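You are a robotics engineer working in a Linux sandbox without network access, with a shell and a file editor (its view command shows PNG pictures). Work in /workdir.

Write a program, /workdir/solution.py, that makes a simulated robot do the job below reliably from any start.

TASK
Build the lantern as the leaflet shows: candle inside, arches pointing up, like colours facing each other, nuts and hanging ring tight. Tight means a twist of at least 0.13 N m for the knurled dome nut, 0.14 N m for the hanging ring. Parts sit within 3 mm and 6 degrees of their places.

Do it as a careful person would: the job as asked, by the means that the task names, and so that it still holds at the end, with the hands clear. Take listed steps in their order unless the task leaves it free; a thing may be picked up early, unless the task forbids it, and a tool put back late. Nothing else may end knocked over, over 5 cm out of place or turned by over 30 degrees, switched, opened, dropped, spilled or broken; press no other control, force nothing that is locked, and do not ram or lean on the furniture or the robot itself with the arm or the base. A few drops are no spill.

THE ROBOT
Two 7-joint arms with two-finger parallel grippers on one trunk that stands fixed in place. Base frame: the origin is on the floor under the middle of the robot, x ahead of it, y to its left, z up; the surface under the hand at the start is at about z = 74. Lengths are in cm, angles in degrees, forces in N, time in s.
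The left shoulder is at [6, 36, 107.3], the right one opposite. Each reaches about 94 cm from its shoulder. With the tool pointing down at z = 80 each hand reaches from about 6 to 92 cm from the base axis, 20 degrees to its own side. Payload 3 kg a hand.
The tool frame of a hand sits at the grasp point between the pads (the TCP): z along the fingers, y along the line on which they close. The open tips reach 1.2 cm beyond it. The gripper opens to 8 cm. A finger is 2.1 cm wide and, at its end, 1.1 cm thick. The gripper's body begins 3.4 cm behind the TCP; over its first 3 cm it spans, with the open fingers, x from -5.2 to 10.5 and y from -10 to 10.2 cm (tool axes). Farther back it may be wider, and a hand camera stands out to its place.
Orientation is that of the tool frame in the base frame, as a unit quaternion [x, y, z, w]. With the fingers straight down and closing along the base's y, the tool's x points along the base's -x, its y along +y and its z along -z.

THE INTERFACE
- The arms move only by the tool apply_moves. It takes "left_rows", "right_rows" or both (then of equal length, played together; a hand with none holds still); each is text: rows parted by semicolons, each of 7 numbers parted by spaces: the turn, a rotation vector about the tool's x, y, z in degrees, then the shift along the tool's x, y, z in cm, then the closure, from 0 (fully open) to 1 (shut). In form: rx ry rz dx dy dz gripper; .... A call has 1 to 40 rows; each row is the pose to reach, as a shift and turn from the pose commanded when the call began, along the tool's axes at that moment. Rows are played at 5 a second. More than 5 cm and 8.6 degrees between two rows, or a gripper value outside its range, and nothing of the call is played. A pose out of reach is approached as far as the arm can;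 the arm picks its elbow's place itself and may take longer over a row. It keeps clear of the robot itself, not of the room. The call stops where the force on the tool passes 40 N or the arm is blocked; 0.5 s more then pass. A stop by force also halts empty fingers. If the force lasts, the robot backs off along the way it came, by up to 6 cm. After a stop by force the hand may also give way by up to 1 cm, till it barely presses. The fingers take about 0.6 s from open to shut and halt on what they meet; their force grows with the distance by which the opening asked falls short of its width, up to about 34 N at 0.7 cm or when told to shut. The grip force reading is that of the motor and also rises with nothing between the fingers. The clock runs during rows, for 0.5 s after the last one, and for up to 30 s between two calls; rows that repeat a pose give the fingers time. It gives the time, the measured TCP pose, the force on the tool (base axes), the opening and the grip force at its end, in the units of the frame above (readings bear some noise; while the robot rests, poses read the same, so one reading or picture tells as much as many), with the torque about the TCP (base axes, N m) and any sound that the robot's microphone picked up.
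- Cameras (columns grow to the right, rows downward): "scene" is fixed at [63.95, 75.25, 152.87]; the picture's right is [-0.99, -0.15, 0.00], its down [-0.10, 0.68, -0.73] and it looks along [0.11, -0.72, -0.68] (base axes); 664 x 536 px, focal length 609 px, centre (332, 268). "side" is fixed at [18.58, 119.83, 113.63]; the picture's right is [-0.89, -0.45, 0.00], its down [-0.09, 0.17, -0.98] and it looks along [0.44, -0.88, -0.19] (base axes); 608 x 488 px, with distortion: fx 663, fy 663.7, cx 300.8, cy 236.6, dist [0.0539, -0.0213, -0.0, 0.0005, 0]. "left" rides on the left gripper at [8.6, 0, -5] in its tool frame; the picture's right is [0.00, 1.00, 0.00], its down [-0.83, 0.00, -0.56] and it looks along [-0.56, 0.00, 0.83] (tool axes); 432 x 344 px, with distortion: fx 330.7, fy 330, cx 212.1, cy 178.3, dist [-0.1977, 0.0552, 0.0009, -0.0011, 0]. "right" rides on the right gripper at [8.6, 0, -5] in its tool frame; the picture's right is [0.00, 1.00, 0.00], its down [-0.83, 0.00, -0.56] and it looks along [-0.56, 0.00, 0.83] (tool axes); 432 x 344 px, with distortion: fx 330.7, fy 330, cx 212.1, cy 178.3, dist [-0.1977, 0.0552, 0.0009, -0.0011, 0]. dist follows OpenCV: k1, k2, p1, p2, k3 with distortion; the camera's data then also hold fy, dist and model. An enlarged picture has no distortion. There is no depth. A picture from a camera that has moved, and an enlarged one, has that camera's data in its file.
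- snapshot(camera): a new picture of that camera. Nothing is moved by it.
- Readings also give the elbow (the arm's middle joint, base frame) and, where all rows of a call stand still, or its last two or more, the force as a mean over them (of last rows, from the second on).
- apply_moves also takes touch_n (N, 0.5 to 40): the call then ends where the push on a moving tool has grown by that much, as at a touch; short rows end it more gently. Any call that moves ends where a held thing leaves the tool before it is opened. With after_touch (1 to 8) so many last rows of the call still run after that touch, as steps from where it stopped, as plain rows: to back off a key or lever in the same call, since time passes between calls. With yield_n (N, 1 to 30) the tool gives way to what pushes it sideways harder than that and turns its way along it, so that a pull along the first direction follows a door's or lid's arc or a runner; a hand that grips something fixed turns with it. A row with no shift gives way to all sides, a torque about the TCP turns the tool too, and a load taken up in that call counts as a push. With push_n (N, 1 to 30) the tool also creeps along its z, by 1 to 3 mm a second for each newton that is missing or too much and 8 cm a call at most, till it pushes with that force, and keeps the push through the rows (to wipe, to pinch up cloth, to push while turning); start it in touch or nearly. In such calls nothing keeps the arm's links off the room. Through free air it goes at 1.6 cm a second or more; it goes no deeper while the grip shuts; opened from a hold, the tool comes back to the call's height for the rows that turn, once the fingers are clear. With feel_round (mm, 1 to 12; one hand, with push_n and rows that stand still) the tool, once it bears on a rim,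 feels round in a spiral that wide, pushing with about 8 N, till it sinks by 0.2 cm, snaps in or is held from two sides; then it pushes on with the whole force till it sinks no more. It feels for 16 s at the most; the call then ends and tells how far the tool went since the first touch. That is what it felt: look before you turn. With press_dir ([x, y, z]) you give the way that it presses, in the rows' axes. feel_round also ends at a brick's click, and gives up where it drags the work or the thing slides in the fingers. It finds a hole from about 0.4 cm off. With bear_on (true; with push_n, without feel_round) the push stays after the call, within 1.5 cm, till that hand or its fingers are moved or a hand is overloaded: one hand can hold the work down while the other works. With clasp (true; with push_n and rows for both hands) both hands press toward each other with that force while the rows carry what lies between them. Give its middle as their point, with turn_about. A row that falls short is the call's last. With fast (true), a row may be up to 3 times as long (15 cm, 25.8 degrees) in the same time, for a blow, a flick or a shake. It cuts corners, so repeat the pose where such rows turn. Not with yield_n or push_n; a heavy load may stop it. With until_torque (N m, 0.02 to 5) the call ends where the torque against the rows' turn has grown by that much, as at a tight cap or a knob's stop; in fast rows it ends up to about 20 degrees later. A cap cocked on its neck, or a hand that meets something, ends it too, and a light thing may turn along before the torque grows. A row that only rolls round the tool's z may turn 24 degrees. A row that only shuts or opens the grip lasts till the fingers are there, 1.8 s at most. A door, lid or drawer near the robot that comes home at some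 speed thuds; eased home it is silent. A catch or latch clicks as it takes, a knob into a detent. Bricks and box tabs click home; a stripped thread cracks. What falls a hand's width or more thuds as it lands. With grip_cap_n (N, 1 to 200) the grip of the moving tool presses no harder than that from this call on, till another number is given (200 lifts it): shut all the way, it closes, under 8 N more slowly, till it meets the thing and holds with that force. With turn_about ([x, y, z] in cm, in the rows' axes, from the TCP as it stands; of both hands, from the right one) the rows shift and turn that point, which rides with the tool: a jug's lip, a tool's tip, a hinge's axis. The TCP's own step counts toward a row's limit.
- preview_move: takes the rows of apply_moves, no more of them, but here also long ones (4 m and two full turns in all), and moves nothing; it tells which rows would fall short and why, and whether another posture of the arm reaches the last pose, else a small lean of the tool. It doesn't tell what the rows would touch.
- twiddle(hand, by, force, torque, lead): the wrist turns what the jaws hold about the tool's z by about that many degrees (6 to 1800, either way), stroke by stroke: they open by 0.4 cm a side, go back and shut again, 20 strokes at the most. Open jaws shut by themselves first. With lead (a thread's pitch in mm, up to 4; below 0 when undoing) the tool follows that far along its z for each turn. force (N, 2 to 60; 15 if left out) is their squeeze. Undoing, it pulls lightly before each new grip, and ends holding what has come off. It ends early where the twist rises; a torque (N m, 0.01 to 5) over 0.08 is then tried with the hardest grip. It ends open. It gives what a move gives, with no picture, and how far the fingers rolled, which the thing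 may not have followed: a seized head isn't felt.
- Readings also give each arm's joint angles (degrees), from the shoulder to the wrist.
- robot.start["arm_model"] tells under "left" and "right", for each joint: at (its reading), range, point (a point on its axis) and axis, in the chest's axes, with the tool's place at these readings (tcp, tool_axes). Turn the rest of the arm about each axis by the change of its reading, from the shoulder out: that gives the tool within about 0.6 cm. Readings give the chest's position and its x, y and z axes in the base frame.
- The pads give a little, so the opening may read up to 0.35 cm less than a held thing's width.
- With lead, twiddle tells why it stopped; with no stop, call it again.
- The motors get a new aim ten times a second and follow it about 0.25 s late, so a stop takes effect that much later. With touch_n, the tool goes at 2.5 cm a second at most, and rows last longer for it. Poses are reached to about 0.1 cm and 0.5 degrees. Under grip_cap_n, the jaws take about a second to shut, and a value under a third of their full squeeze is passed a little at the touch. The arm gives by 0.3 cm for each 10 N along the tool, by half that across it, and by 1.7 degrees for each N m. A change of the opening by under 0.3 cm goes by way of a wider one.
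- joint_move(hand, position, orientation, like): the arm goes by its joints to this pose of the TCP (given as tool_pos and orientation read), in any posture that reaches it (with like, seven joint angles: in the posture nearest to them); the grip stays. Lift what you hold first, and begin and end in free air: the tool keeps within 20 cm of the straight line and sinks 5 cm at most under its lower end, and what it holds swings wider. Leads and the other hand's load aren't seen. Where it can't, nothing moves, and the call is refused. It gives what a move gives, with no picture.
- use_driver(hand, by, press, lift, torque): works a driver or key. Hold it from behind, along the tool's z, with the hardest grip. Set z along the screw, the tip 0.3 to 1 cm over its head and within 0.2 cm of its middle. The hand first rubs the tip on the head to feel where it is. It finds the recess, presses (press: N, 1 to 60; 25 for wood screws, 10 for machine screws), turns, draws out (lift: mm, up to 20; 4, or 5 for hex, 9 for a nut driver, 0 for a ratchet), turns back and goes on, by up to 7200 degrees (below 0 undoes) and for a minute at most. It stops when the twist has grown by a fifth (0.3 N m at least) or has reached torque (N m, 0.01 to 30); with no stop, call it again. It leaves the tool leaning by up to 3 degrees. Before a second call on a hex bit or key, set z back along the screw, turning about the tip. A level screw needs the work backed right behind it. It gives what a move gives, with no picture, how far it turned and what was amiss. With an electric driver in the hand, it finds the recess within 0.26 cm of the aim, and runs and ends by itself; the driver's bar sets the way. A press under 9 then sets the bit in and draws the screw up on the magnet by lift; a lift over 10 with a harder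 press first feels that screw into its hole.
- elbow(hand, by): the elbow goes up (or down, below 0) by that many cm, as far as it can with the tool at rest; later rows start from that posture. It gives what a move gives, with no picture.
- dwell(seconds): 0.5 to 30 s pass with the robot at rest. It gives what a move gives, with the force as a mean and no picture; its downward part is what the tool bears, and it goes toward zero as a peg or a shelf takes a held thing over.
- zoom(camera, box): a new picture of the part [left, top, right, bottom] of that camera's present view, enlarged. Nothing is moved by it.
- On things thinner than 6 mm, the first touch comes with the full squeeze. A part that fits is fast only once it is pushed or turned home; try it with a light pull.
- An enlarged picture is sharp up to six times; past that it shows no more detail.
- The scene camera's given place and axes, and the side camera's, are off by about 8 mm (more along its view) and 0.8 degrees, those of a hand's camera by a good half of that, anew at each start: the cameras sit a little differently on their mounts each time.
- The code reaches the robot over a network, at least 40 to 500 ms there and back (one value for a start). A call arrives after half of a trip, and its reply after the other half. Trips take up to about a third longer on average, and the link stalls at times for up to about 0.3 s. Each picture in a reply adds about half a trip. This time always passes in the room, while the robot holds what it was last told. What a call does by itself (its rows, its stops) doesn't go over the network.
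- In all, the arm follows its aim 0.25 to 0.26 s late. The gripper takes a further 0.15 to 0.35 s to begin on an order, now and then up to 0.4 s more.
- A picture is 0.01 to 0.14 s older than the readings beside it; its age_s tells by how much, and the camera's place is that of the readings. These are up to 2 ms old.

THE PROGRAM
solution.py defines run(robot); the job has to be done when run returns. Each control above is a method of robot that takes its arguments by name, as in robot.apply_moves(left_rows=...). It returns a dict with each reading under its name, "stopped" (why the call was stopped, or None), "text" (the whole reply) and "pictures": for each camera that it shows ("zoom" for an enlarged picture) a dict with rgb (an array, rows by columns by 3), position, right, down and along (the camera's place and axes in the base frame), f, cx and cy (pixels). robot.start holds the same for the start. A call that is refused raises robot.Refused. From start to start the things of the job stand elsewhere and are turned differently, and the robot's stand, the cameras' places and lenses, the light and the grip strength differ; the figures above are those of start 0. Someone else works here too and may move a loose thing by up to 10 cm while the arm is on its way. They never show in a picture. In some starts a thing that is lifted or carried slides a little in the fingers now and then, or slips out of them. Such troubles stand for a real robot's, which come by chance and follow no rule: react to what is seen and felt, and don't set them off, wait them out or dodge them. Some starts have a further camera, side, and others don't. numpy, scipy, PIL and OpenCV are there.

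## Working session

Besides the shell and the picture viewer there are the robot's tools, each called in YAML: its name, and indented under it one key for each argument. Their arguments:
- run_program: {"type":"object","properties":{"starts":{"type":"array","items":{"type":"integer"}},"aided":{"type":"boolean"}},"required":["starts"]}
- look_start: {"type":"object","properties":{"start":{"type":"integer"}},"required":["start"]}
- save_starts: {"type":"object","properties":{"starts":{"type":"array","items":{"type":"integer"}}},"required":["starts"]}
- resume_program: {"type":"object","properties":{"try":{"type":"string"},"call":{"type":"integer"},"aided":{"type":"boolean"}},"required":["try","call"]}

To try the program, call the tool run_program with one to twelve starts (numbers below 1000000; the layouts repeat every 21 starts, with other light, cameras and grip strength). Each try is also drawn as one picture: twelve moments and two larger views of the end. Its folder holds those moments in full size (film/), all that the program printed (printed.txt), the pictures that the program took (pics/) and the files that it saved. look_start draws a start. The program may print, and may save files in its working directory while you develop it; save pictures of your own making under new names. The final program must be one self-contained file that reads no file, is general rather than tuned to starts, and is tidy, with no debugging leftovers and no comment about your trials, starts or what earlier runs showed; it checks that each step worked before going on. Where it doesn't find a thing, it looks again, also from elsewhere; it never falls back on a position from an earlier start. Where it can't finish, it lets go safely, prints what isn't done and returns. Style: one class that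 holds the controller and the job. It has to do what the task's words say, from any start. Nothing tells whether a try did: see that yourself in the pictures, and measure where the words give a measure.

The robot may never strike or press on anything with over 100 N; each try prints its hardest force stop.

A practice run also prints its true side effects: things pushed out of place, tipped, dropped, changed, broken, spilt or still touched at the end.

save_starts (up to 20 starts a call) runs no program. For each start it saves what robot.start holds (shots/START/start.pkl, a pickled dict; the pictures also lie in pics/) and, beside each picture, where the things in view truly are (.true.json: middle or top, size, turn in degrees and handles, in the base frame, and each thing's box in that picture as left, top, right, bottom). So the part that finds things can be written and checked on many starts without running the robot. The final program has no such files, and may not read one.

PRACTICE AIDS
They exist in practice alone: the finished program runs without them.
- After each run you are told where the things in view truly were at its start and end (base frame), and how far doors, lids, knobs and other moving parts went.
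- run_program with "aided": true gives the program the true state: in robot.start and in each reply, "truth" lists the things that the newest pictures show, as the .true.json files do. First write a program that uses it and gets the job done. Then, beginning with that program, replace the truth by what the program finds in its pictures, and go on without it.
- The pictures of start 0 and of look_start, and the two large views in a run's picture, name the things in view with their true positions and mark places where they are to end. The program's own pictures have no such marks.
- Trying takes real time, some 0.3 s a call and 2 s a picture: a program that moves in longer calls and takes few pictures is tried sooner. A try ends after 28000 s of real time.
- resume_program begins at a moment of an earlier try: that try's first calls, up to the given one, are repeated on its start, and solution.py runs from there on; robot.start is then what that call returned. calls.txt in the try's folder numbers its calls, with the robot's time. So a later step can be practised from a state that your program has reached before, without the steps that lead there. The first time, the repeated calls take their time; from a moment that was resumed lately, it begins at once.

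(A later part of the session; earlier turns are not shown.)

```bash
cd /workdir; ls runs/022_start3 | head -40; tail -n 60 runs/022_start3/log.txt | cut -c1-200; grep "== step" runs/022_*/log.txt | cut -c1-120
```

```text
calls.txt
film
film.png
log.txt
o0241_nut.jpg
o0268_nut.jpg
o0283_heldnut.jpg
o0286_heldnut.jpg
o0307_nut.jpg
o0322_heldnut.jpg
o0337_pillar.jpg
o0397_heldpillar.jpg
o0558_panel.jpg
o0617_panel.jpg
o0631_panel.jpg
o0645_panel.jpg
o0645_panelrack.jpg
pics
printed.txt
solution.py
state01.pkl
state02.pkl
state03.pkl
state04.pkl
state05.pkl
state06.pkl
state07.pkl
state08.pkl
state09.pkl
state10.pkl
 593 1050    ~ pillar [ 63.69   5.81  75.61 -15.26] moved [0.   0.01 0.2 ] seen 0.91 true d=[ 0.01 -0.01] z=75.6 dyaw=0 tilt=0
 595 1055     ~ held panel [ -0.12   0.05 -10.41  -0.     0.29   0.01] moved [ 0.12  0.03 -0.68  0.    0.09  0.06] seen 0.72 true d=[0.07 0.21] z=88.4 dyaw=-0 tilt=1
 602 1062     hover tool [  62.7     1.89   86.06 -103.84   -0.59    0.36] foot miss [-0.03 -0.04 11.06] [0.04 0.53]
 605 1074    . l [62.68  1.79 85.89] F [-0.1, 0.7, 0.0] T -0.01 w 0.24 {'touch_n': 3.5} TOUCH row 10
 607 1076    let go panel [  62.7     1.72   75.43 -103.9 ]
 611 1082     ~ base [ 66.72   0.88  74.04 -15.42] moved [-0.07  0.17 -1.57] seen 0.90 true d=[-0.02  0.02] z=74.0 dyaw=0 tilt=0
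 611 1082    ~ panel [ 62.57   1.64  75.65 255.82] moved [-0.1  -0.35  1.24] seen 0.97 true d=[0.13 0.46] z=75.6 dyaw=0 tilt=0
 615 1088     ~ base [ 66.71   0.89  74.05 -15.43] moved [-0.    0.01 -0.01] seen 0.91 true d=[-0.01  0.01] z=74.0 dyaw=0 tilt=0
 615 1088    ~ panel [ 62.65   1.99  75.67 255.84] moved [-0.02 -0.02  1.26] seen 0.88 true d=[0.05 0.11] z=75.6 dyaw=0 tilt=0
 615 1088  == step 9 done None cpu 23
 615 1088  fit_panel l True
 617 1092     ~ panel rack [82.51 27.9  74.    6.29] moved [-0.11  0.6  -0.02] seen 0.62 
 617 1092     ~ panel [83.44 19.94 74.8   6.4 ] moved [ 0.14 -0.8   0.11] seen 1.00 true d=[-0.04  0.46] z=74.8 dyaw=1 tilt=4
 617 1092     ~ panel [82.78 25.5  74.8   6.17] moved [ 0.01 -0.01 -0.12] seen 1.00 true d=[0.02 0.1 ] z=74.8 dyaw=1 tilt=0
 617 1092     ~ panel [81.76 31.05 74.8  10.11] moved [-0.49  0.77  3.82] seen 0.61 true d=[-0.06  4.05] z=74.8 dyaw=-3 tilt=0
 617 1092     ~ panel [81.69 35.06 74.8   6.44] moved [-0.03  0.    0.14] seen 1.00 true d=[0.01 0.04] z=74.8 dyaw=1 tilt=0
 617 1092     holder [np.False_, np.False_, np.True_, np.True_]
 619 1096      ~ panel [81.51 30.77 74.8  13.32] moved [-0.24 -0.28  3.21] seen 0.28 true d=[0.19 4.33] z=74.8 dyaw=-6 tilt=0
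 619 1096      !! locate the panel is not where it was
 619 1096  look_round l 0
 627 1117    missing [] base [ 66.6    1.   -16.34] roof[ 62.6 -32.6] nut[ 68.6 -20.8] nut[ 75. -12.] nut[ 57.  -16.2] nut[59.4 17.8] ring[65.  17.8]
 627 1117  fit_panel r True
 631 1131     ~ panel rack [82.48 27.92 74.    6.24] moved [ 0.28 -0.28  0.52] seen 0.77 
 631 1131     ~ panel [83.32 20.26 74.8   6.65] moved [ 0.06 -0.5   0.41] seen 0.58 true d=[0.08 0.14] z=74.8 dyaw=0 tilt=4
 631 1131     ~ panel [82.75 25.51 74.8   6.21] moved [ 0.02 -0.03 -0.03] seen 1.00 true d=[0.05 0.09] z=74.8 dyaw=1 tilt=0
 631 1131     ~ panel [82.58 31.18 74.8   4.59] moved [ 0.36  0.87 -1.65] seen 0.39 true d=[-0.88  3.92] z=74.8 dyaw=2 tilt=0
 631 1131     ~ panel [81.68 34.97 74.8   6.7 ] moved [-0.01 -0.11  0.46] seen 0.64 true d=[0.02 0.13] z=74.8 dyaw=0 tilt=0
 631 1131     holder [np.False_, np.False_, np.True_]
 633 1135      ~ panel [79.9 34.9 74.8  6.3] moved [-1.78 -0.07 -0.4 ] seen 0.78 true d=[1.8 0.2] z=74.8 dyaw=1 tilt=0
 633 1135     !! pick there is no way to grip the panel
 633 1135  look_round l 3
 641 1156    missing ['base'] base [ 66.6    1.   -16.34] roof[ 62.6 -33. ] nut[ 68.6 -20.8] nut[59.4 17.8] nut[ 57.  -16.2] nut[ 75. -12.] ring[64.8 18. ]
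 641 1156  fit_panel r True
 645 1173     ~ panel rack [82.5  27.94 74.    6.15] moved [ 0.3   0.14 -2.43] seen 0.58 
 645 1173     ~ panel [83.43 19.97 74.8   6.33] moved [ 0.16 -0.82  0.18] seen 1.00 true d=[-0.03  0.43] z=74.8 dyaw=1 tilt=4
 645 1173     ~ panel [82.78 25.51 74.8   6.04] moved [ 0.03 -0.05 -0.11] seen 0.97 true d=[0.02 0.09] z=74.8 dyaw=1 tilt=0
 645 1173     ~ panel [81.7  31.14 74.8   6.66] moved [-0.55  0.81  0.51] seen 0.50 true d=[0.   3.96] z=74.8 dyaw=0 tilt=0
 645 1173     ~ panel [81.7  35.08 74.8   6.33] moved [-0.03 -0.03  0.18] seen 0.97 true d=[0.   0.02] z=74.8 dyaw=1 tilt=0
 645 1173     holder [np.False_, np.False_, np.True_]
 647 1177      ~ panel [80.7  35.02 74.8   6.26] moved [-1.   -0.06 -0.07] seen 0.69 true d=[1.   0.08] z=74.8 dyaw=1 tilt=0
 647 1177     grip l panel [80.7  35.02 84.5   6.26  0.    0.  ]
 661 1194      gripped [80.54 35.05 84.52  6.65 -0.11 -0.12] w 0.25 22.3
 662 1194     ~ held panel [ 0.24 -0.04 -9.75 -0.   -4.12 -0.2 ] moved [ 0.06 -0.04 -0.03  0.   -4.24 -0.2 ] seen 0.71 true d=[0.94 0.09] z=74.8 dyaw=0 tilt=0
 667 1203     ~ base [ 66.72   0.87  74.05 -15.38] moved [ 0.12 -0.13  0.97] seen 0.86 true d=[-0.02  0.03] z=74.0 dyaw=0 tilt=0
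 667 1203    ~ pillar [ 69.66  -4.25  75.68 -15.56] moved [ 0.01  0.01 -0.17] seen 0.89 true d=[-0.06  0.05] z=75.6 dyaw=-0 tilt=0
 667 1203    ~ pillar [ 71.89   3.82  75.63 -15.71] moved [ 0.01 -0.01 -0.15] seen 0.87 true d=[0.01 0.08] z=75.6 dyaw=-0 tilt=0
 669 1206     ~ held panel [ 0.39  0.04 -9.86 -0.   -3.92  0.15] moved [ 0.16  0.08 -0.11  0.    0.2   0.35] seen 0.79 true d=[-0.22 -0.7 ] z=89.0 dyaw=0 tilt=0
 671 1209     . l [70.98 -0.12 96.99] F [-0.8, -0.2, 0.4] T 0.0 w 0.25 {'touch_n': 4} TOUCH row 2
 671 1209     !! hover the panel met something on its way down
 672 1210  look_round l -3
 674 1213    missing [] base [ 66.6    1.   -16.34] roof[83.8 23.4] nut[ 75.  -12.2] nut[ 68.8 -20.8] nut[ 57.  -16.4] nut[59.2 17.8] ring[80. 14.]
 674 1213  fit_panel l True
 678 1221     ~ base [ 66.72   0.87  74.05 -15.34] moved [ 0.12 -0.13  1.  ] seen 0.92 true d=[-0.02  0.03] z=74.0 dyaw=0 tilt=0
 678 1221    ~ pillar [ 69.66  -4.25  75.67 -15.77] moved [ 0.   -0.   -0.25] seen 0.96 true d=[-0.06  0.05] z=75.6 dyaw=-0 tilt=0
 678 1221    ~ pillar [ 71.88   3.83  75.65 -16.1 ] moved [-0.01  0.01 -0.42] seen 0.94 true d=[0.02 0.07] z=75.6 dyaw=0 tilt=0
 680 1224     ~ held panel [ 0.42  0.15 -9.7  -0.   -2.96  0.57] moved [0.03 0.11 0.15 0.   0.96 0.42] seen 0.74 true d=[-0.24 -0.7 ] z=89.2 dyaw=0 tilt=1
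 682 1227     . l [70.68  0.08 97.08] F [-0.5, -0.2, -0.7] T 0.0 w 0.25 {'touch_n': 4} TOUCH row 2
 682 1227     !! hover the panel met something on its way down
 682 1227  == step 10 done False cpu 18
 684 1232   . l [ 50.11  41.95 107.64] F [0.6, -0.5, -0.4] T 0.01 w 7.97 {} heard: thud
runs/022_start10/log.txt:  24   51  == step 1 done None cpu 14
runs/022_start10/log.txt: 113  220  == step 2 done None cpu 13
runs/022_start10/log.txt: 172  321  == step 3 done None cpu 4
runs/022_start10/log.txt: 281  513  == step 4 done None cpu 9
runs/022_start10/log.txt: 339  604  == step 5 done None cpu 5
runs/022_start10/log.txt: 394  693  == step 6 done None cpu 4
runs/022_start10/log.txt: 451  786  == step 7 done None cpu 4
runs/022_start10/log.txt: 488  845  == step 8 done None cpu 3
runs/022_start10/log.txt: 565 1008  == step 9 done None cpu 19
runs/022_start10/log.txt: 602 1122  == step 10 done False cpu 22
runs/022_start13/log.txt:  24   49  == step 1 done None cpu 14
runs/022_start13/log.txt:  85  151  == step 2 done None cpu 5
runs/022_start13/log.txt: 145  248  == step 3 done None cpu 4
runs/022_start13/log.txt: 323  545  == step 4 done None cpu 22
runs/022_start13/log.txt: 372  623  == step 5 done None cpu 4
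runs/022_start13/log.txt: 410  682  == step 6 done None cpu 3
runs/022_start13/log.txt: 441  734  == step 7 done None cpu 3
runs/022_start13/log.txt: 483  794  == step 8 done None cpu 3
runs/022_start13/log.txt: 595  967  == step 9 done None cpu 17
runs/022_start13/log.txt: 648 1062  == step 10 done None cpu 10
runs/022_start13/log.txt: 694 1186  == step 11 done False cpu 17
runs/022_start3/log.txt:  24   50  == step 1 done None cpu 14
runs/022_start3/log.txt: 119  217  == step 2 done None cpu 8
runs/022_start3/log.txt: 186  320  == step 3 done None cpu 4
runs/022_start3/log.txt: 332  609  == step 4 done None cpu 33
runs/022_start3/log.txt: 385  691  == step 5 done None cpu 4
runs/022_start3/log.txt: 420  750  == step 6 done None cpu 3
runs/022_start3/log.txt: 472  832  == step 7 done None cpu 4
runs/022_start3/log.txt: 510  891  == step 8 done None cpu 3
runs/022_start3/log.txt: 615 1088  == step 9 done None cpu 23
runs/022_start3/log.txt: 682 1227  == step 10 done False cpu 18
runs/022_start8/log.txt:  24   53  == step 1 done None cpu 15
runs/022_start8/log.txt: 102  212  == step 2 done None cpu 7
runs/022_start8/log.txt: 141  274  == step 3 done None cpu 2
runs/022_start8/log.txt: 224  431  == step 4 done None cpu 7
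runs/022_start8/log.txt: 264  496  == step 5 done None cpu 4
runs/022_start8/log.txt: 303  565  == step 6 done None cpu 3
runs/022_start8/log.txt: 342  632  == step 7 done None cpu 3
runs/022_start8/log.txt: 380  698  == step 8 done None cpu 3
runs/022_start8/log.txt: 424  840  == step 9 done False cpu 26
```

```bash
cd /workdir; grep -n -i "cup" runs/022_start*/log.txt | head -40 | cut -c1-190; grep -n "def .*nut" -A32 runs/017_start0/solution.py | sed -n 1,110p
```

```text
runs/022_start10/log.txt:4:  24   51    missing [] base [71.   -1.8  84.71] roof[ 69.  -33.4] cup[60.2  9.6] candle[81.8  7.4] nut[ 69.6 -11.2] nut[ 64.6 -15.2] nut[ 59.2 -10. ] nut[ 57.2 -1
runs/022_start10/log.txt:6:  24   51  fit_inside r cup
runs/022_start10/log.txt:12:  54  108      ~ cup [60.17  9.71 73.97  0.  ] moved [-0.03  0.11  0.  ] seen 0.78 true d=[ 0.03 -0.01] z=74.0 dyaw=-120 tilt=0
runs/022_start10/log.txt:13:  54  108     grip l cup [ 60.17   9.71  76.65 -75.     0.    -0.  ]
runs/022_start10/log.txt:14:  66  130      !! grip the fingers missed the cup
runs/022_start10/log.txt:16:  74  149    missing [] base [68.6 -1.  90. ] roof[ 69.  -33.4] cup[66.8  9.8] candle[81.8  7.4] nut[ 69.6 -11.2] nut[ 64.6 -15.2] nut[ 59.2 -10. ] nut[ 57.2 -13.
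runs/022_start10/log.txt:17:  74  149  fit_inside r cup
runs/022_start10/log.txt:18:  80  170      ~ cup [66.82  9.91 73.97  0.  ] moved [0.02 0.11 0.  ] seen 0.86 true d=[-0.02 -0.01] z=74.0 dyaw=-126 tilt=0
runs/022_start10/log.txt:19:  80  170     grip l cup [ 66.82   9.91  76.65 -90.     0.    -0.  ]
runs/022_start10/log.txt:21:  93  189     ~ held cup [ 0.26 -0.01 -2.88 90.    2.03  0.03] moved [ 0.27 -0.01 -0.23  0.    1.86  0.03] seen 0.81 true d=[-0.04  0.26] z=74.0 dyaw=-126 tilt=0
runs/022_start10/log.txt:23: 100  201    ~ held cup [ 0.18  0.02 -2.85 90.    0.1   0.06] moved [-0.08  0.04  0.03  0.   -1.93  0.03] seen 0.97 true d=[0.01 0.15] z=88.9 dyaw=-126 tilt=0
runs/022_start10/log.txt:25: 109  214    let go cup [68.41 -1.25 80.59 -1.13]
runs/022_start10/log.txt:27: 113  220    ~ cup [68.56 -1.41 75.53 88.75] moved [ 0.08 -0.21  0.  ] seen 0.84 true d=[-0.06  0.11] z=75.6 dyaw=144 tilt=0
runs/022_start13/log.txt:4:  24   49    missing [] base [70.6   0.2  11.05] roof[ 67.8 -30.2] cup[66.8 17.4] candle[81.2  0.6] nut[ 72.2 -17.6] nut[ 60. -14.] nut[ 64.8 -10.6] nut[ 76.4 -10.
runs/022_start13/log.txt:6:  24   49  fit_inside r cup
runs/022_start13/log.txt:12:  53  106      ~ cup [66.91 17.51 73.97  0.  ] moved [0.11 0.11 0.  ] seen 0.85 true d=[-0.01 -0.01] z=74.0 dyaw=-64 tilt=0
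runs/022_start13/log.txt:13:  53  106     grip l cup [ 66.91  17.51  76.65 -60.     0.    -0.  ]
runs/022_start13/log.txt:15:  68  125     ~ held cup [ 0.18 -0.03 -2.69 60.   -0.34  0.17] moved [ 0.15 -0.03 -0.1   0.   -0.13  0.17] seen 1.00 true d=[0.02 0.13] z=74.0 dyaw=-64 tilt=0
runs/022_start13/log.txt:17:  75  136    ~ held cup [ 0.2  -0.05 -2.69 60.   -0.28  0.16] moved [ 0.03 -0.02 -0.    0.    0.06 -0.01] seen 1.00 true d=[0.03 0.17] z=88.8 dyaw=-64 tilt=0
runs/022_start13/log.txt:19:  81  146    let go cup [ 65.8    1.73  80.66 -19.54]
runs/022_start13/log.txt:21:  85  151    ~ cup [65.88  1.7  75.47 10.3 ] moved [ 0.05 -0.04  0.  ] seen 0.88 true d=[0.02 0.  ] z=75.6 dyaw=-93 tilt=0
runs/022_start3/log.txt:4:  24   50    missing [] base [73.    1.4  -1.61] roof[ 62.6 -33. ] cup[60.6  2. ] candle[82.6 10.6] nut[ 75. -12.] nut[ 68.6 -20.8] nut[ 57.  -16.2] nut[80.6 -8.4] 
runs/022_start3/log.txt:6:  24   50  fit_inside r cup
runs/022_start3/log.txt:8:  24   50    relocate r cup [ 66.98   0.21  74.   -17.99   0.     0.  ] arr
runs/022_start3/log.txt:9:  29   73       ~ cup [60.54  2.   73.99  0.  ] moved [-0.06 -0.    0.  ] seen 0.80 true d=[-0.04  0.  ] z=74.0 dyaw=-116 tilt=0
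runs/022_start3/log.txt:10:  29   73      grip l cup [60.54  2.   76.65 -0.    0.   -0.  ]
runs/022_start3/log.txt:12:  44   94      ~ held cup [ 0.16 -0.01 -2.6   0.11  1.08  0.22] moved [ 0.15 -0.01 -0.05  0.    0.97  0.22] seen 0.69 true d=[-0.19  0.  ] z=74.0 dyaw=-115 tilt=0
runs/022_start3/log.txt:14:  47   99       ~ held cup [ 0.17  0.01 -2.6   0.11 -0.05  0.02] moved [ 0.01  0.02  0.    0.   -1.13 -0.2 ] seen 1.00 true d=[-0.07  0.16] z=88.8 dyaw=-116 tilt=0
runs/022_start3/log.txt:17:  53  114       let go cup [ 60.99  16.01  73.99 -69.27]
runs/022_start3/log.txt:22:  85  167      ~ cup [ 60.91  16.1   74.   -69.27] moved [-0.08  0.09  0.  ] seen 0.76 true d=[-0.01 -0.  ] z=74.0 dyaw=-116 tilt=0
runs/022_start3/log.txt:23:  85  167     grip l cup [ 60.91  16.1   76.65 -69.27   0.    -0.  ]
runs/022_start3/log.txt:25:  99  187     ~ held cup [ 0.17  0.04 -2.74  0.05  1.53  0.33] moved [ 0.22  0.04 -0.08  0.    1.63  0.33] seen 0.83 true d=[-0.14  0.18] z=74.0 dyaw=-116 tilt=0
runs/022_start3/log.txt:27: 106  198    ~ held cup [ 0.11  0.06 -2.75  0.05 -0.5   0.64] moved [-0.06  0.01 -0.    0.   -2.03  0.3 ] seen 0.97 true d=[-0.02  0.19] z=88.9 dyaw=-113 tilt=1
runs/022_start3/log.txt:29: 115  211    let go cup [  66.91    0.53   80.54 -104.01]
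runs/022_start3/log.txt:31: 119  217    ~ cup [ 66.93   0.43  75.57 -14.21] moved [ 0.07 -0.08  0.  ] seen 0.92 true d=[-0.03  0.07] z=75.6 dyaw=157 tilt=0
runs/022_start8/log.txt:4:  24   53    missing [] base [77.    2.6  69.97] roof[ 65.8 -33. ] cup[62.4 15. ] candle[66.2  6. ] nut[62. -9.] nut[ 68.8 -11. ] nut[ 73.4 -17. ] nut[ 57.8 -11.2] 
runs/022_start8/log.txt:6:  24   53  fit_inside r cup
runs/022_start8/log.txt:22:  72  164      ~ cup [62.42 15.04 74.    0.  ] moved [0.02 0.04 0.  ] seen 0.91 true d=[-0.02 -0.04] z=74.0 dyaw=-82 tilt=0
runs/022_start8/log.txt:23:  72  164     grip l cup [ 62.42  15.04  76.65 -45.     0.    -0.  ]
runs/022_start8/log.txt:25:  86  186     ~ held cup [ 0.14  0.03 -2.77 44.92  2.3   0.62] moved [ 0.2   0.03 -0.08  0.    2.15  0.62] seen 0.70 true d=[-0.18  0.18] z=74.0 dyaw=-82 tilt=1
244:def nutm(x,eye):
245-    return sil(np.zeros(2),.88,.1,1.0,eye,10)+[circ([0,0,0.05],.88,12,np.degrees(np.arctan2(eye[1],eye[0]))-60,np.degrees(np.arctan2(eye[1],eye[0]))+60)]
246-def run(robot):
247-    b=B(robot); b.fixed=pickle.load(open('/workdir/shots/0/start.pkl','rb'))['pictures']; b.maxn=110
248-    h='right'; he=HE[h]; Z=ZO[h]
249-    p=b.cmd[h][0].copy(); y0=b.cmd[h][1][0]; mid=66
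250-    def turn(y1,w,dz=0,rate=22,**kw):
251-        p0,a0=b.cmd[h]; n=int(np.ceil(abs(y1-a0[0])/rate)); q=np.array([*p[:2],p0[2]])
252-        return b.rows(h,[(q,[a0[0],0,0],w)]+[(q+[0,0,dz*k/n],[a0[0]+(y1-a0[0])*k/n,0,0],w) for k in range(1,n+1)],**kw)
253-    def tell():
254-        t=truth(b,''); print('   ',[(x['centre'],x['yaw'],x['foot_top_z'][0]) for x in t if ('nut' in x['name'] and x['centre'][2]>80) or 'base' in x['name']])
255-    turn(mid+50,0,grip_cap_n=12); b.say(h,'back')
256-    for i in range(28):
257-        turn(mid-50,0,-.022,grip_cap_n=12); b.say(h,'turn%d'%i)
258-        tz=b.o[h+'_wrist_torque'][2]
259-        if i%3==0 or abs(tz)>.08: tell()
260-        if abs(tz)>.08: break
261-        turn(mid+50,2.6)
262-    b.shot('side',p-[0,0,1.3],110,'A')
263-    for k in range(3): b.upd(robot.dwell(seconds=.5)); b.say(h,'dwell')
264-    turn(mid+50,2.6); turn(mid-50,0,grip_cap_n=12); b.say(h,'again'); tell()
265-    turn(mid+50,2.6); b.go(h,w=0,grip_cap_n=200); b.say(h,'hard')
266-    turn(mid+20,0,rate=1,until_torque=.2); b.say(h,'tight'); tell()
267-    for k in range(3): b.upd(robot.dwell(seconds=.5)); b.say(h,'dwell')
268-    b.go(h,w=2.6); b.say(h,'open'); tell()
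269-    for z in (88.4,88.0,87.7):
270-        b.go(h,[*p[:2],z],mid)
271-        for y in (mid-110,mid+110):
272-            turn(y,2.6,rate=4,until_torque=.12); b.say(h,'sweep%.1f'%z); turn(mid,2.6)
273-    tell()
```

```bash
cd /workdir; ls runs/017_start0 runs/016_start0; tail -n 40 runs/017_start0/printed.txt | cut -c1-200; tail -n 30 runs/017_start0/log.txt 2>/dev/null| cut -c1-200
```

```text
runs/016_start0:
N0.json
N0.png
N1.json
N1.png
Na0.json
Na0.png
Nb0.json
Nb0.png
Nc0.json
Nc0.png
R_0.json
R_0.png
calls.txt
film
film.png
pics
printed.txt
solution.py

runs/017_start0:
A.json
A.png
calls.txt
film
film.png
pics
printed.txt
solution.py
turn13     t654 [64.88 -3.73 88.36] e [ 0.05 -0.02 -0.04] [-0.05  0.34 -0.71] F [0.7, -3.4, -0.3] T [-0.01, -0.02, -0.02] w 1.7 9.6 a16.0
turn14     t660 [64.88 -3.69 88.44] e [0.05 0.02 0.06] [ 0.1   0.13 -0.6 ] F [0.9, -3.2, 0.0] T [-0.03, 0.02, 0.01] w 1.67 9.7 a16.0
turn15     t666 [64.86 -3.69 88.37] e [0.03 0.02 0.01] [ 0.    0.   -0.37] F [3.0, -1.7, -0.6] T [-0.03, 0.01, -0.02] w 1.72 10.1 a16.0
    [([67.2, 1.7, 80.6], -69.0, 74.0), ([64.8, -3.7, 87.6], 119.0, 86.6)]
turn16     t672 [64.88 -3.7  88.36] e [0.05 0.01 0.02] [-0.05  0.34 -0.13] F [0.1, 0.0, 0.5] T [-0.02, 0.03, -0.02] w 1.74 10.3 a16.0
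turn17     t678 [64.88 -3.73 88.33] e [ 0.05 -0.02  0.02] [ 0.21  0.15 -0.94] F [1.9, 0.8, 0.0] T [-0.01, -0.02, -0.05] w 1.74 9.8 a16.0
turn18     t683 [64.89 -3.69 88.31] e [0.06 0.02 0.02] [-0.05  0.34 -0.71] F [0.0, -2.0, 0.2] T [-0.05, -0.01, -0.01] w 1.7 9.8 a16.0
    [([67.3, 1.7, 80.6], -69.0, 74.0), ([64.8, -3.7, 87.6], 179.0, 86.6)]
turn19     t688 [64.88 -3.73 88.23] e [ 0.05 -0.02 -0.04] [ 0.2   0.26 -0.71] F [2.2, -0.2, 1.1] T [-0.03, -0.03, 0.01] w 1.67 9.8 a16.0
turn20     t694 [64.89 -3.74 88.24] e [ 0.06 -0.03 -0.01] [ 0.07  0.36 -0.26] F [2.5, -0.8, 0.4] T [-0.03, -0.04, -0.03] w 1.73 9.5 a16.0
turn21     t700 [64.86 -3.72 88.24] e [ 0.03 -0.01  0.01] [-0.03  0.23 -0.49] F [0.5, -1.5, -0.3] T [0.04, 0.03, -0.01] w 1.74 9.9 a16.0
    [([67.2, 1.6, 80.6], -70.0, 74.0), ([64.7, -3.8, 87.5], -121.0, 86.5)]
turn22     t706 [64.86 -3.75 88.19] e [ 0.03 -0.04 -0.01] [-0.11 -0.02 -0.26] F [0.3, -3.0, 0.0] T [0.04, 0.06, 0.01] w 1.71 9.7 a16.0
turn23     t711 [64.9  -3.69 88.12] e [ 0.07  0.02 -0.06] [-0.03  0.23 -0.6 ] F [1.2, -2.6, -1.1] T [0.01, -0.03, -0.04] w 1.74 9.2 a16.0
turn24     t717 [64.91 -3.7  88.1 ] e [ 0.08  0.01 -0.06] [-0.27  0.31 -0.37] F [1.5, -2.0, -0.4] T [-0.04, 0.02, 0.0] w 1.72 9.9 a16.0
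    [([67.3, 1.7, 80.6], -70.0, 74.0), ([64.8, -3.7, 87.5], 163.0, 86.5)]
turn25     t723 [64.85 -3.69 88.09] e [ 0.02  0.02 -0.05] [ 0.1   0.13 -0.49] F [0.5, -3.1, -0.5] T [-0.01, -0.03, -0.06] w 1.75 8.9 a16.0
turn26     t728 [64.84 -3.7  88.07] e [ 0.01  0.01 -0.05] [-0.16  0.32 -0.49] F [0.1, -3.7, 0.0] T [-0.02, 0.02, -0.04] w 1.73 9.2 a16.0
turn27     t734 [64.86 -3.67 88.07] e [ 0.03  0.04 -0.02] [ 0.    0.   -0.71] F [1.7, -0.5, 0.0] T [-0.04, 0.05, -0.06] w 1.73 9.0 a16.0
    [([67.3, 1.6, 80.6], -70.0, 74.0), ([64.7, -3.7, 87.5], 161.0, 86.5)]
dwell      t738 [64.89 -3.69 88.1 ] e [0.06 0.02 0.01] [-0.1   0.06 -0.11] F [0.0, 0.1, -0.6] T [-0.01, 0.0, 0.0] w 2.63 0.1 a116.0
dwell      t740 [64.89 -3.69 88.1 ] e [0.06 0.02 0.01] [-0.1   0.06 -0.11] F [0.5, -0.8, 0.0] T [-0.04, 0.01, 0.0] w 2.63 0.1 a116.0
dwell      t741 [64.89 -3.69 88.1 ] e [0.06 0.02 0.01] [-0.1   0.06 -0.11] F [-0.6, 0.4, -0.3] T [0.01, -0.01, 0.01] w 2.63 0.1 a116.0
again      t745 [64.87 -3.68 88.09] e [ 0.04  0.03 -0.  ] [-0.06  0.45 -0.37] F [0.6, -2.1, 0.0] T [0.04, -0.01, 0.04] w 1.73 9.8 a16.0
    [([67.3, 1.7, 80.6], -70.0, 74.0), ([64.8, -3.7, 87.5], 161.0, 86.5)]
hard       t749 [64.87 -3.65 88.09] e [ 0.04  0.06 -0.  ] [ 0.02  0.26 -0.27] F [-1.1, -1.1, 0.0] T [0.04, -0.01, 0.0] w 1.69 34.4 a116.0
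tight      t761 [64.85 -3.63 88.08] e [ 0.02  0.08 -0.01] [-0.07  0.25  0.19] F [-0.2, -1.0, 1.1] T [0.04, 0.01, 0.08] w 1.64 33.9 a86.0
    [([67.4, 1.7, 80.6], -70.0, 74.0), ([64.8, -3.7, 87.5], 151.0, 86.5)]
dwell      t763 [64.85 -3.63 88.08] e [ 0.02  0.08 -0.01] [-0.15  0.33  0.11] F [0.1, 1.0, 0.2] T [0.0, -0.06, 0.02] w 1.64 34.2 a86.0
dwell      t764 [64.85 -3.63 88.08] e [ 0.02  0.08 -0.01] [-0.15  0.33  0.03] F [0.3, 0.2, 0.4] T [-0.03, 0.01, 0.02] w 1.64 33.6 a86.0
dwell      t765 [64.85 -3.63 88.08] e [ 0.02  0.08 -0.01] [-0.15  0.33  0.03] F [-1.1, 0.1, 2.1] T [-0.01, -0.04, 0.01] w 1.64 34.2 a86.0
open       t767 [64.85 -3.63 88.08] e [ 0.02  0.08 -0.01] [-0.15  0.33  0.03] F [-0.1, 0.1, 0.3] T [0.01, -0.02, -0.01] w 2.64 0.1 a86.0
    [([67.4, 1.7, 80.6], -70.0, 74.0), ([64.8, -3.7, 87.5], 150.0, 86.5)]
sweep88.4  t774 [64.84 -3.5  88.55] e [0. 0. 0.] [ 0.  0. -0.] F [-0.3, -0.7, 2.0] T [0.09, -0.06, 0.0] w 2.64 0.0 a-7.5 stopped in row 21 (right hand): the torque grew by the amount asked; t
sweep88.4  t782 [64.83 -3.65 88.56] e [0.   0.06 0.01] [-0.23  0.01  0.22] F [0.6, -0.8, 0.0] T [-0.01, 0.02, -0.02] w 2.64 0.1 a176.0
sweep88.0  t790 [64.71 -3.58 88.16] e [0. 0. 0.] [ 0. -0. -0.] F [0.3, 0.1, 0.5] T [-0.04, 0.01, 0.0] w 2.64 0.2 a2.1 stopped in row 19 (right hand): the torque grew by the amount asked; t
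sweep88.0  t798 [64.77 -3.69 88.17] e [-0.06  0.02  0.01] [-0.12 -0.11  0.22] F [-0.3, 0.3, 0.0] T [-0.01, 0.01, 0.02] w 2.64 0.0 a176.0
sweep87.7  t805 [64.8  -3.52 87.82] e [0. 0. 0.] [ 0. -0.  0.] F [-0.2, 0.7, 0.9] T [-0.01, 0.03, -0.04] w 2.64 0.1 a8.7 stopped in row 18 (right hand): the torque grew by the amount asked; t
sweep87.7  t812 [64.92 -3.77 87.91] e [0. 0. 0.] [ 0.  0. -0.] F [0.1, 0.3, -0.2] T [-0.01, -0.02, 0.0] w 2.64 0.1 a140.3 stopped in row 22 (right hand): the torque grew by the amount asked; t
    [([67.4, 1.7, 80.6], -70.0, 74.0), ([64.9, -3.7, 87.5], 150.0, 86.5)]
```

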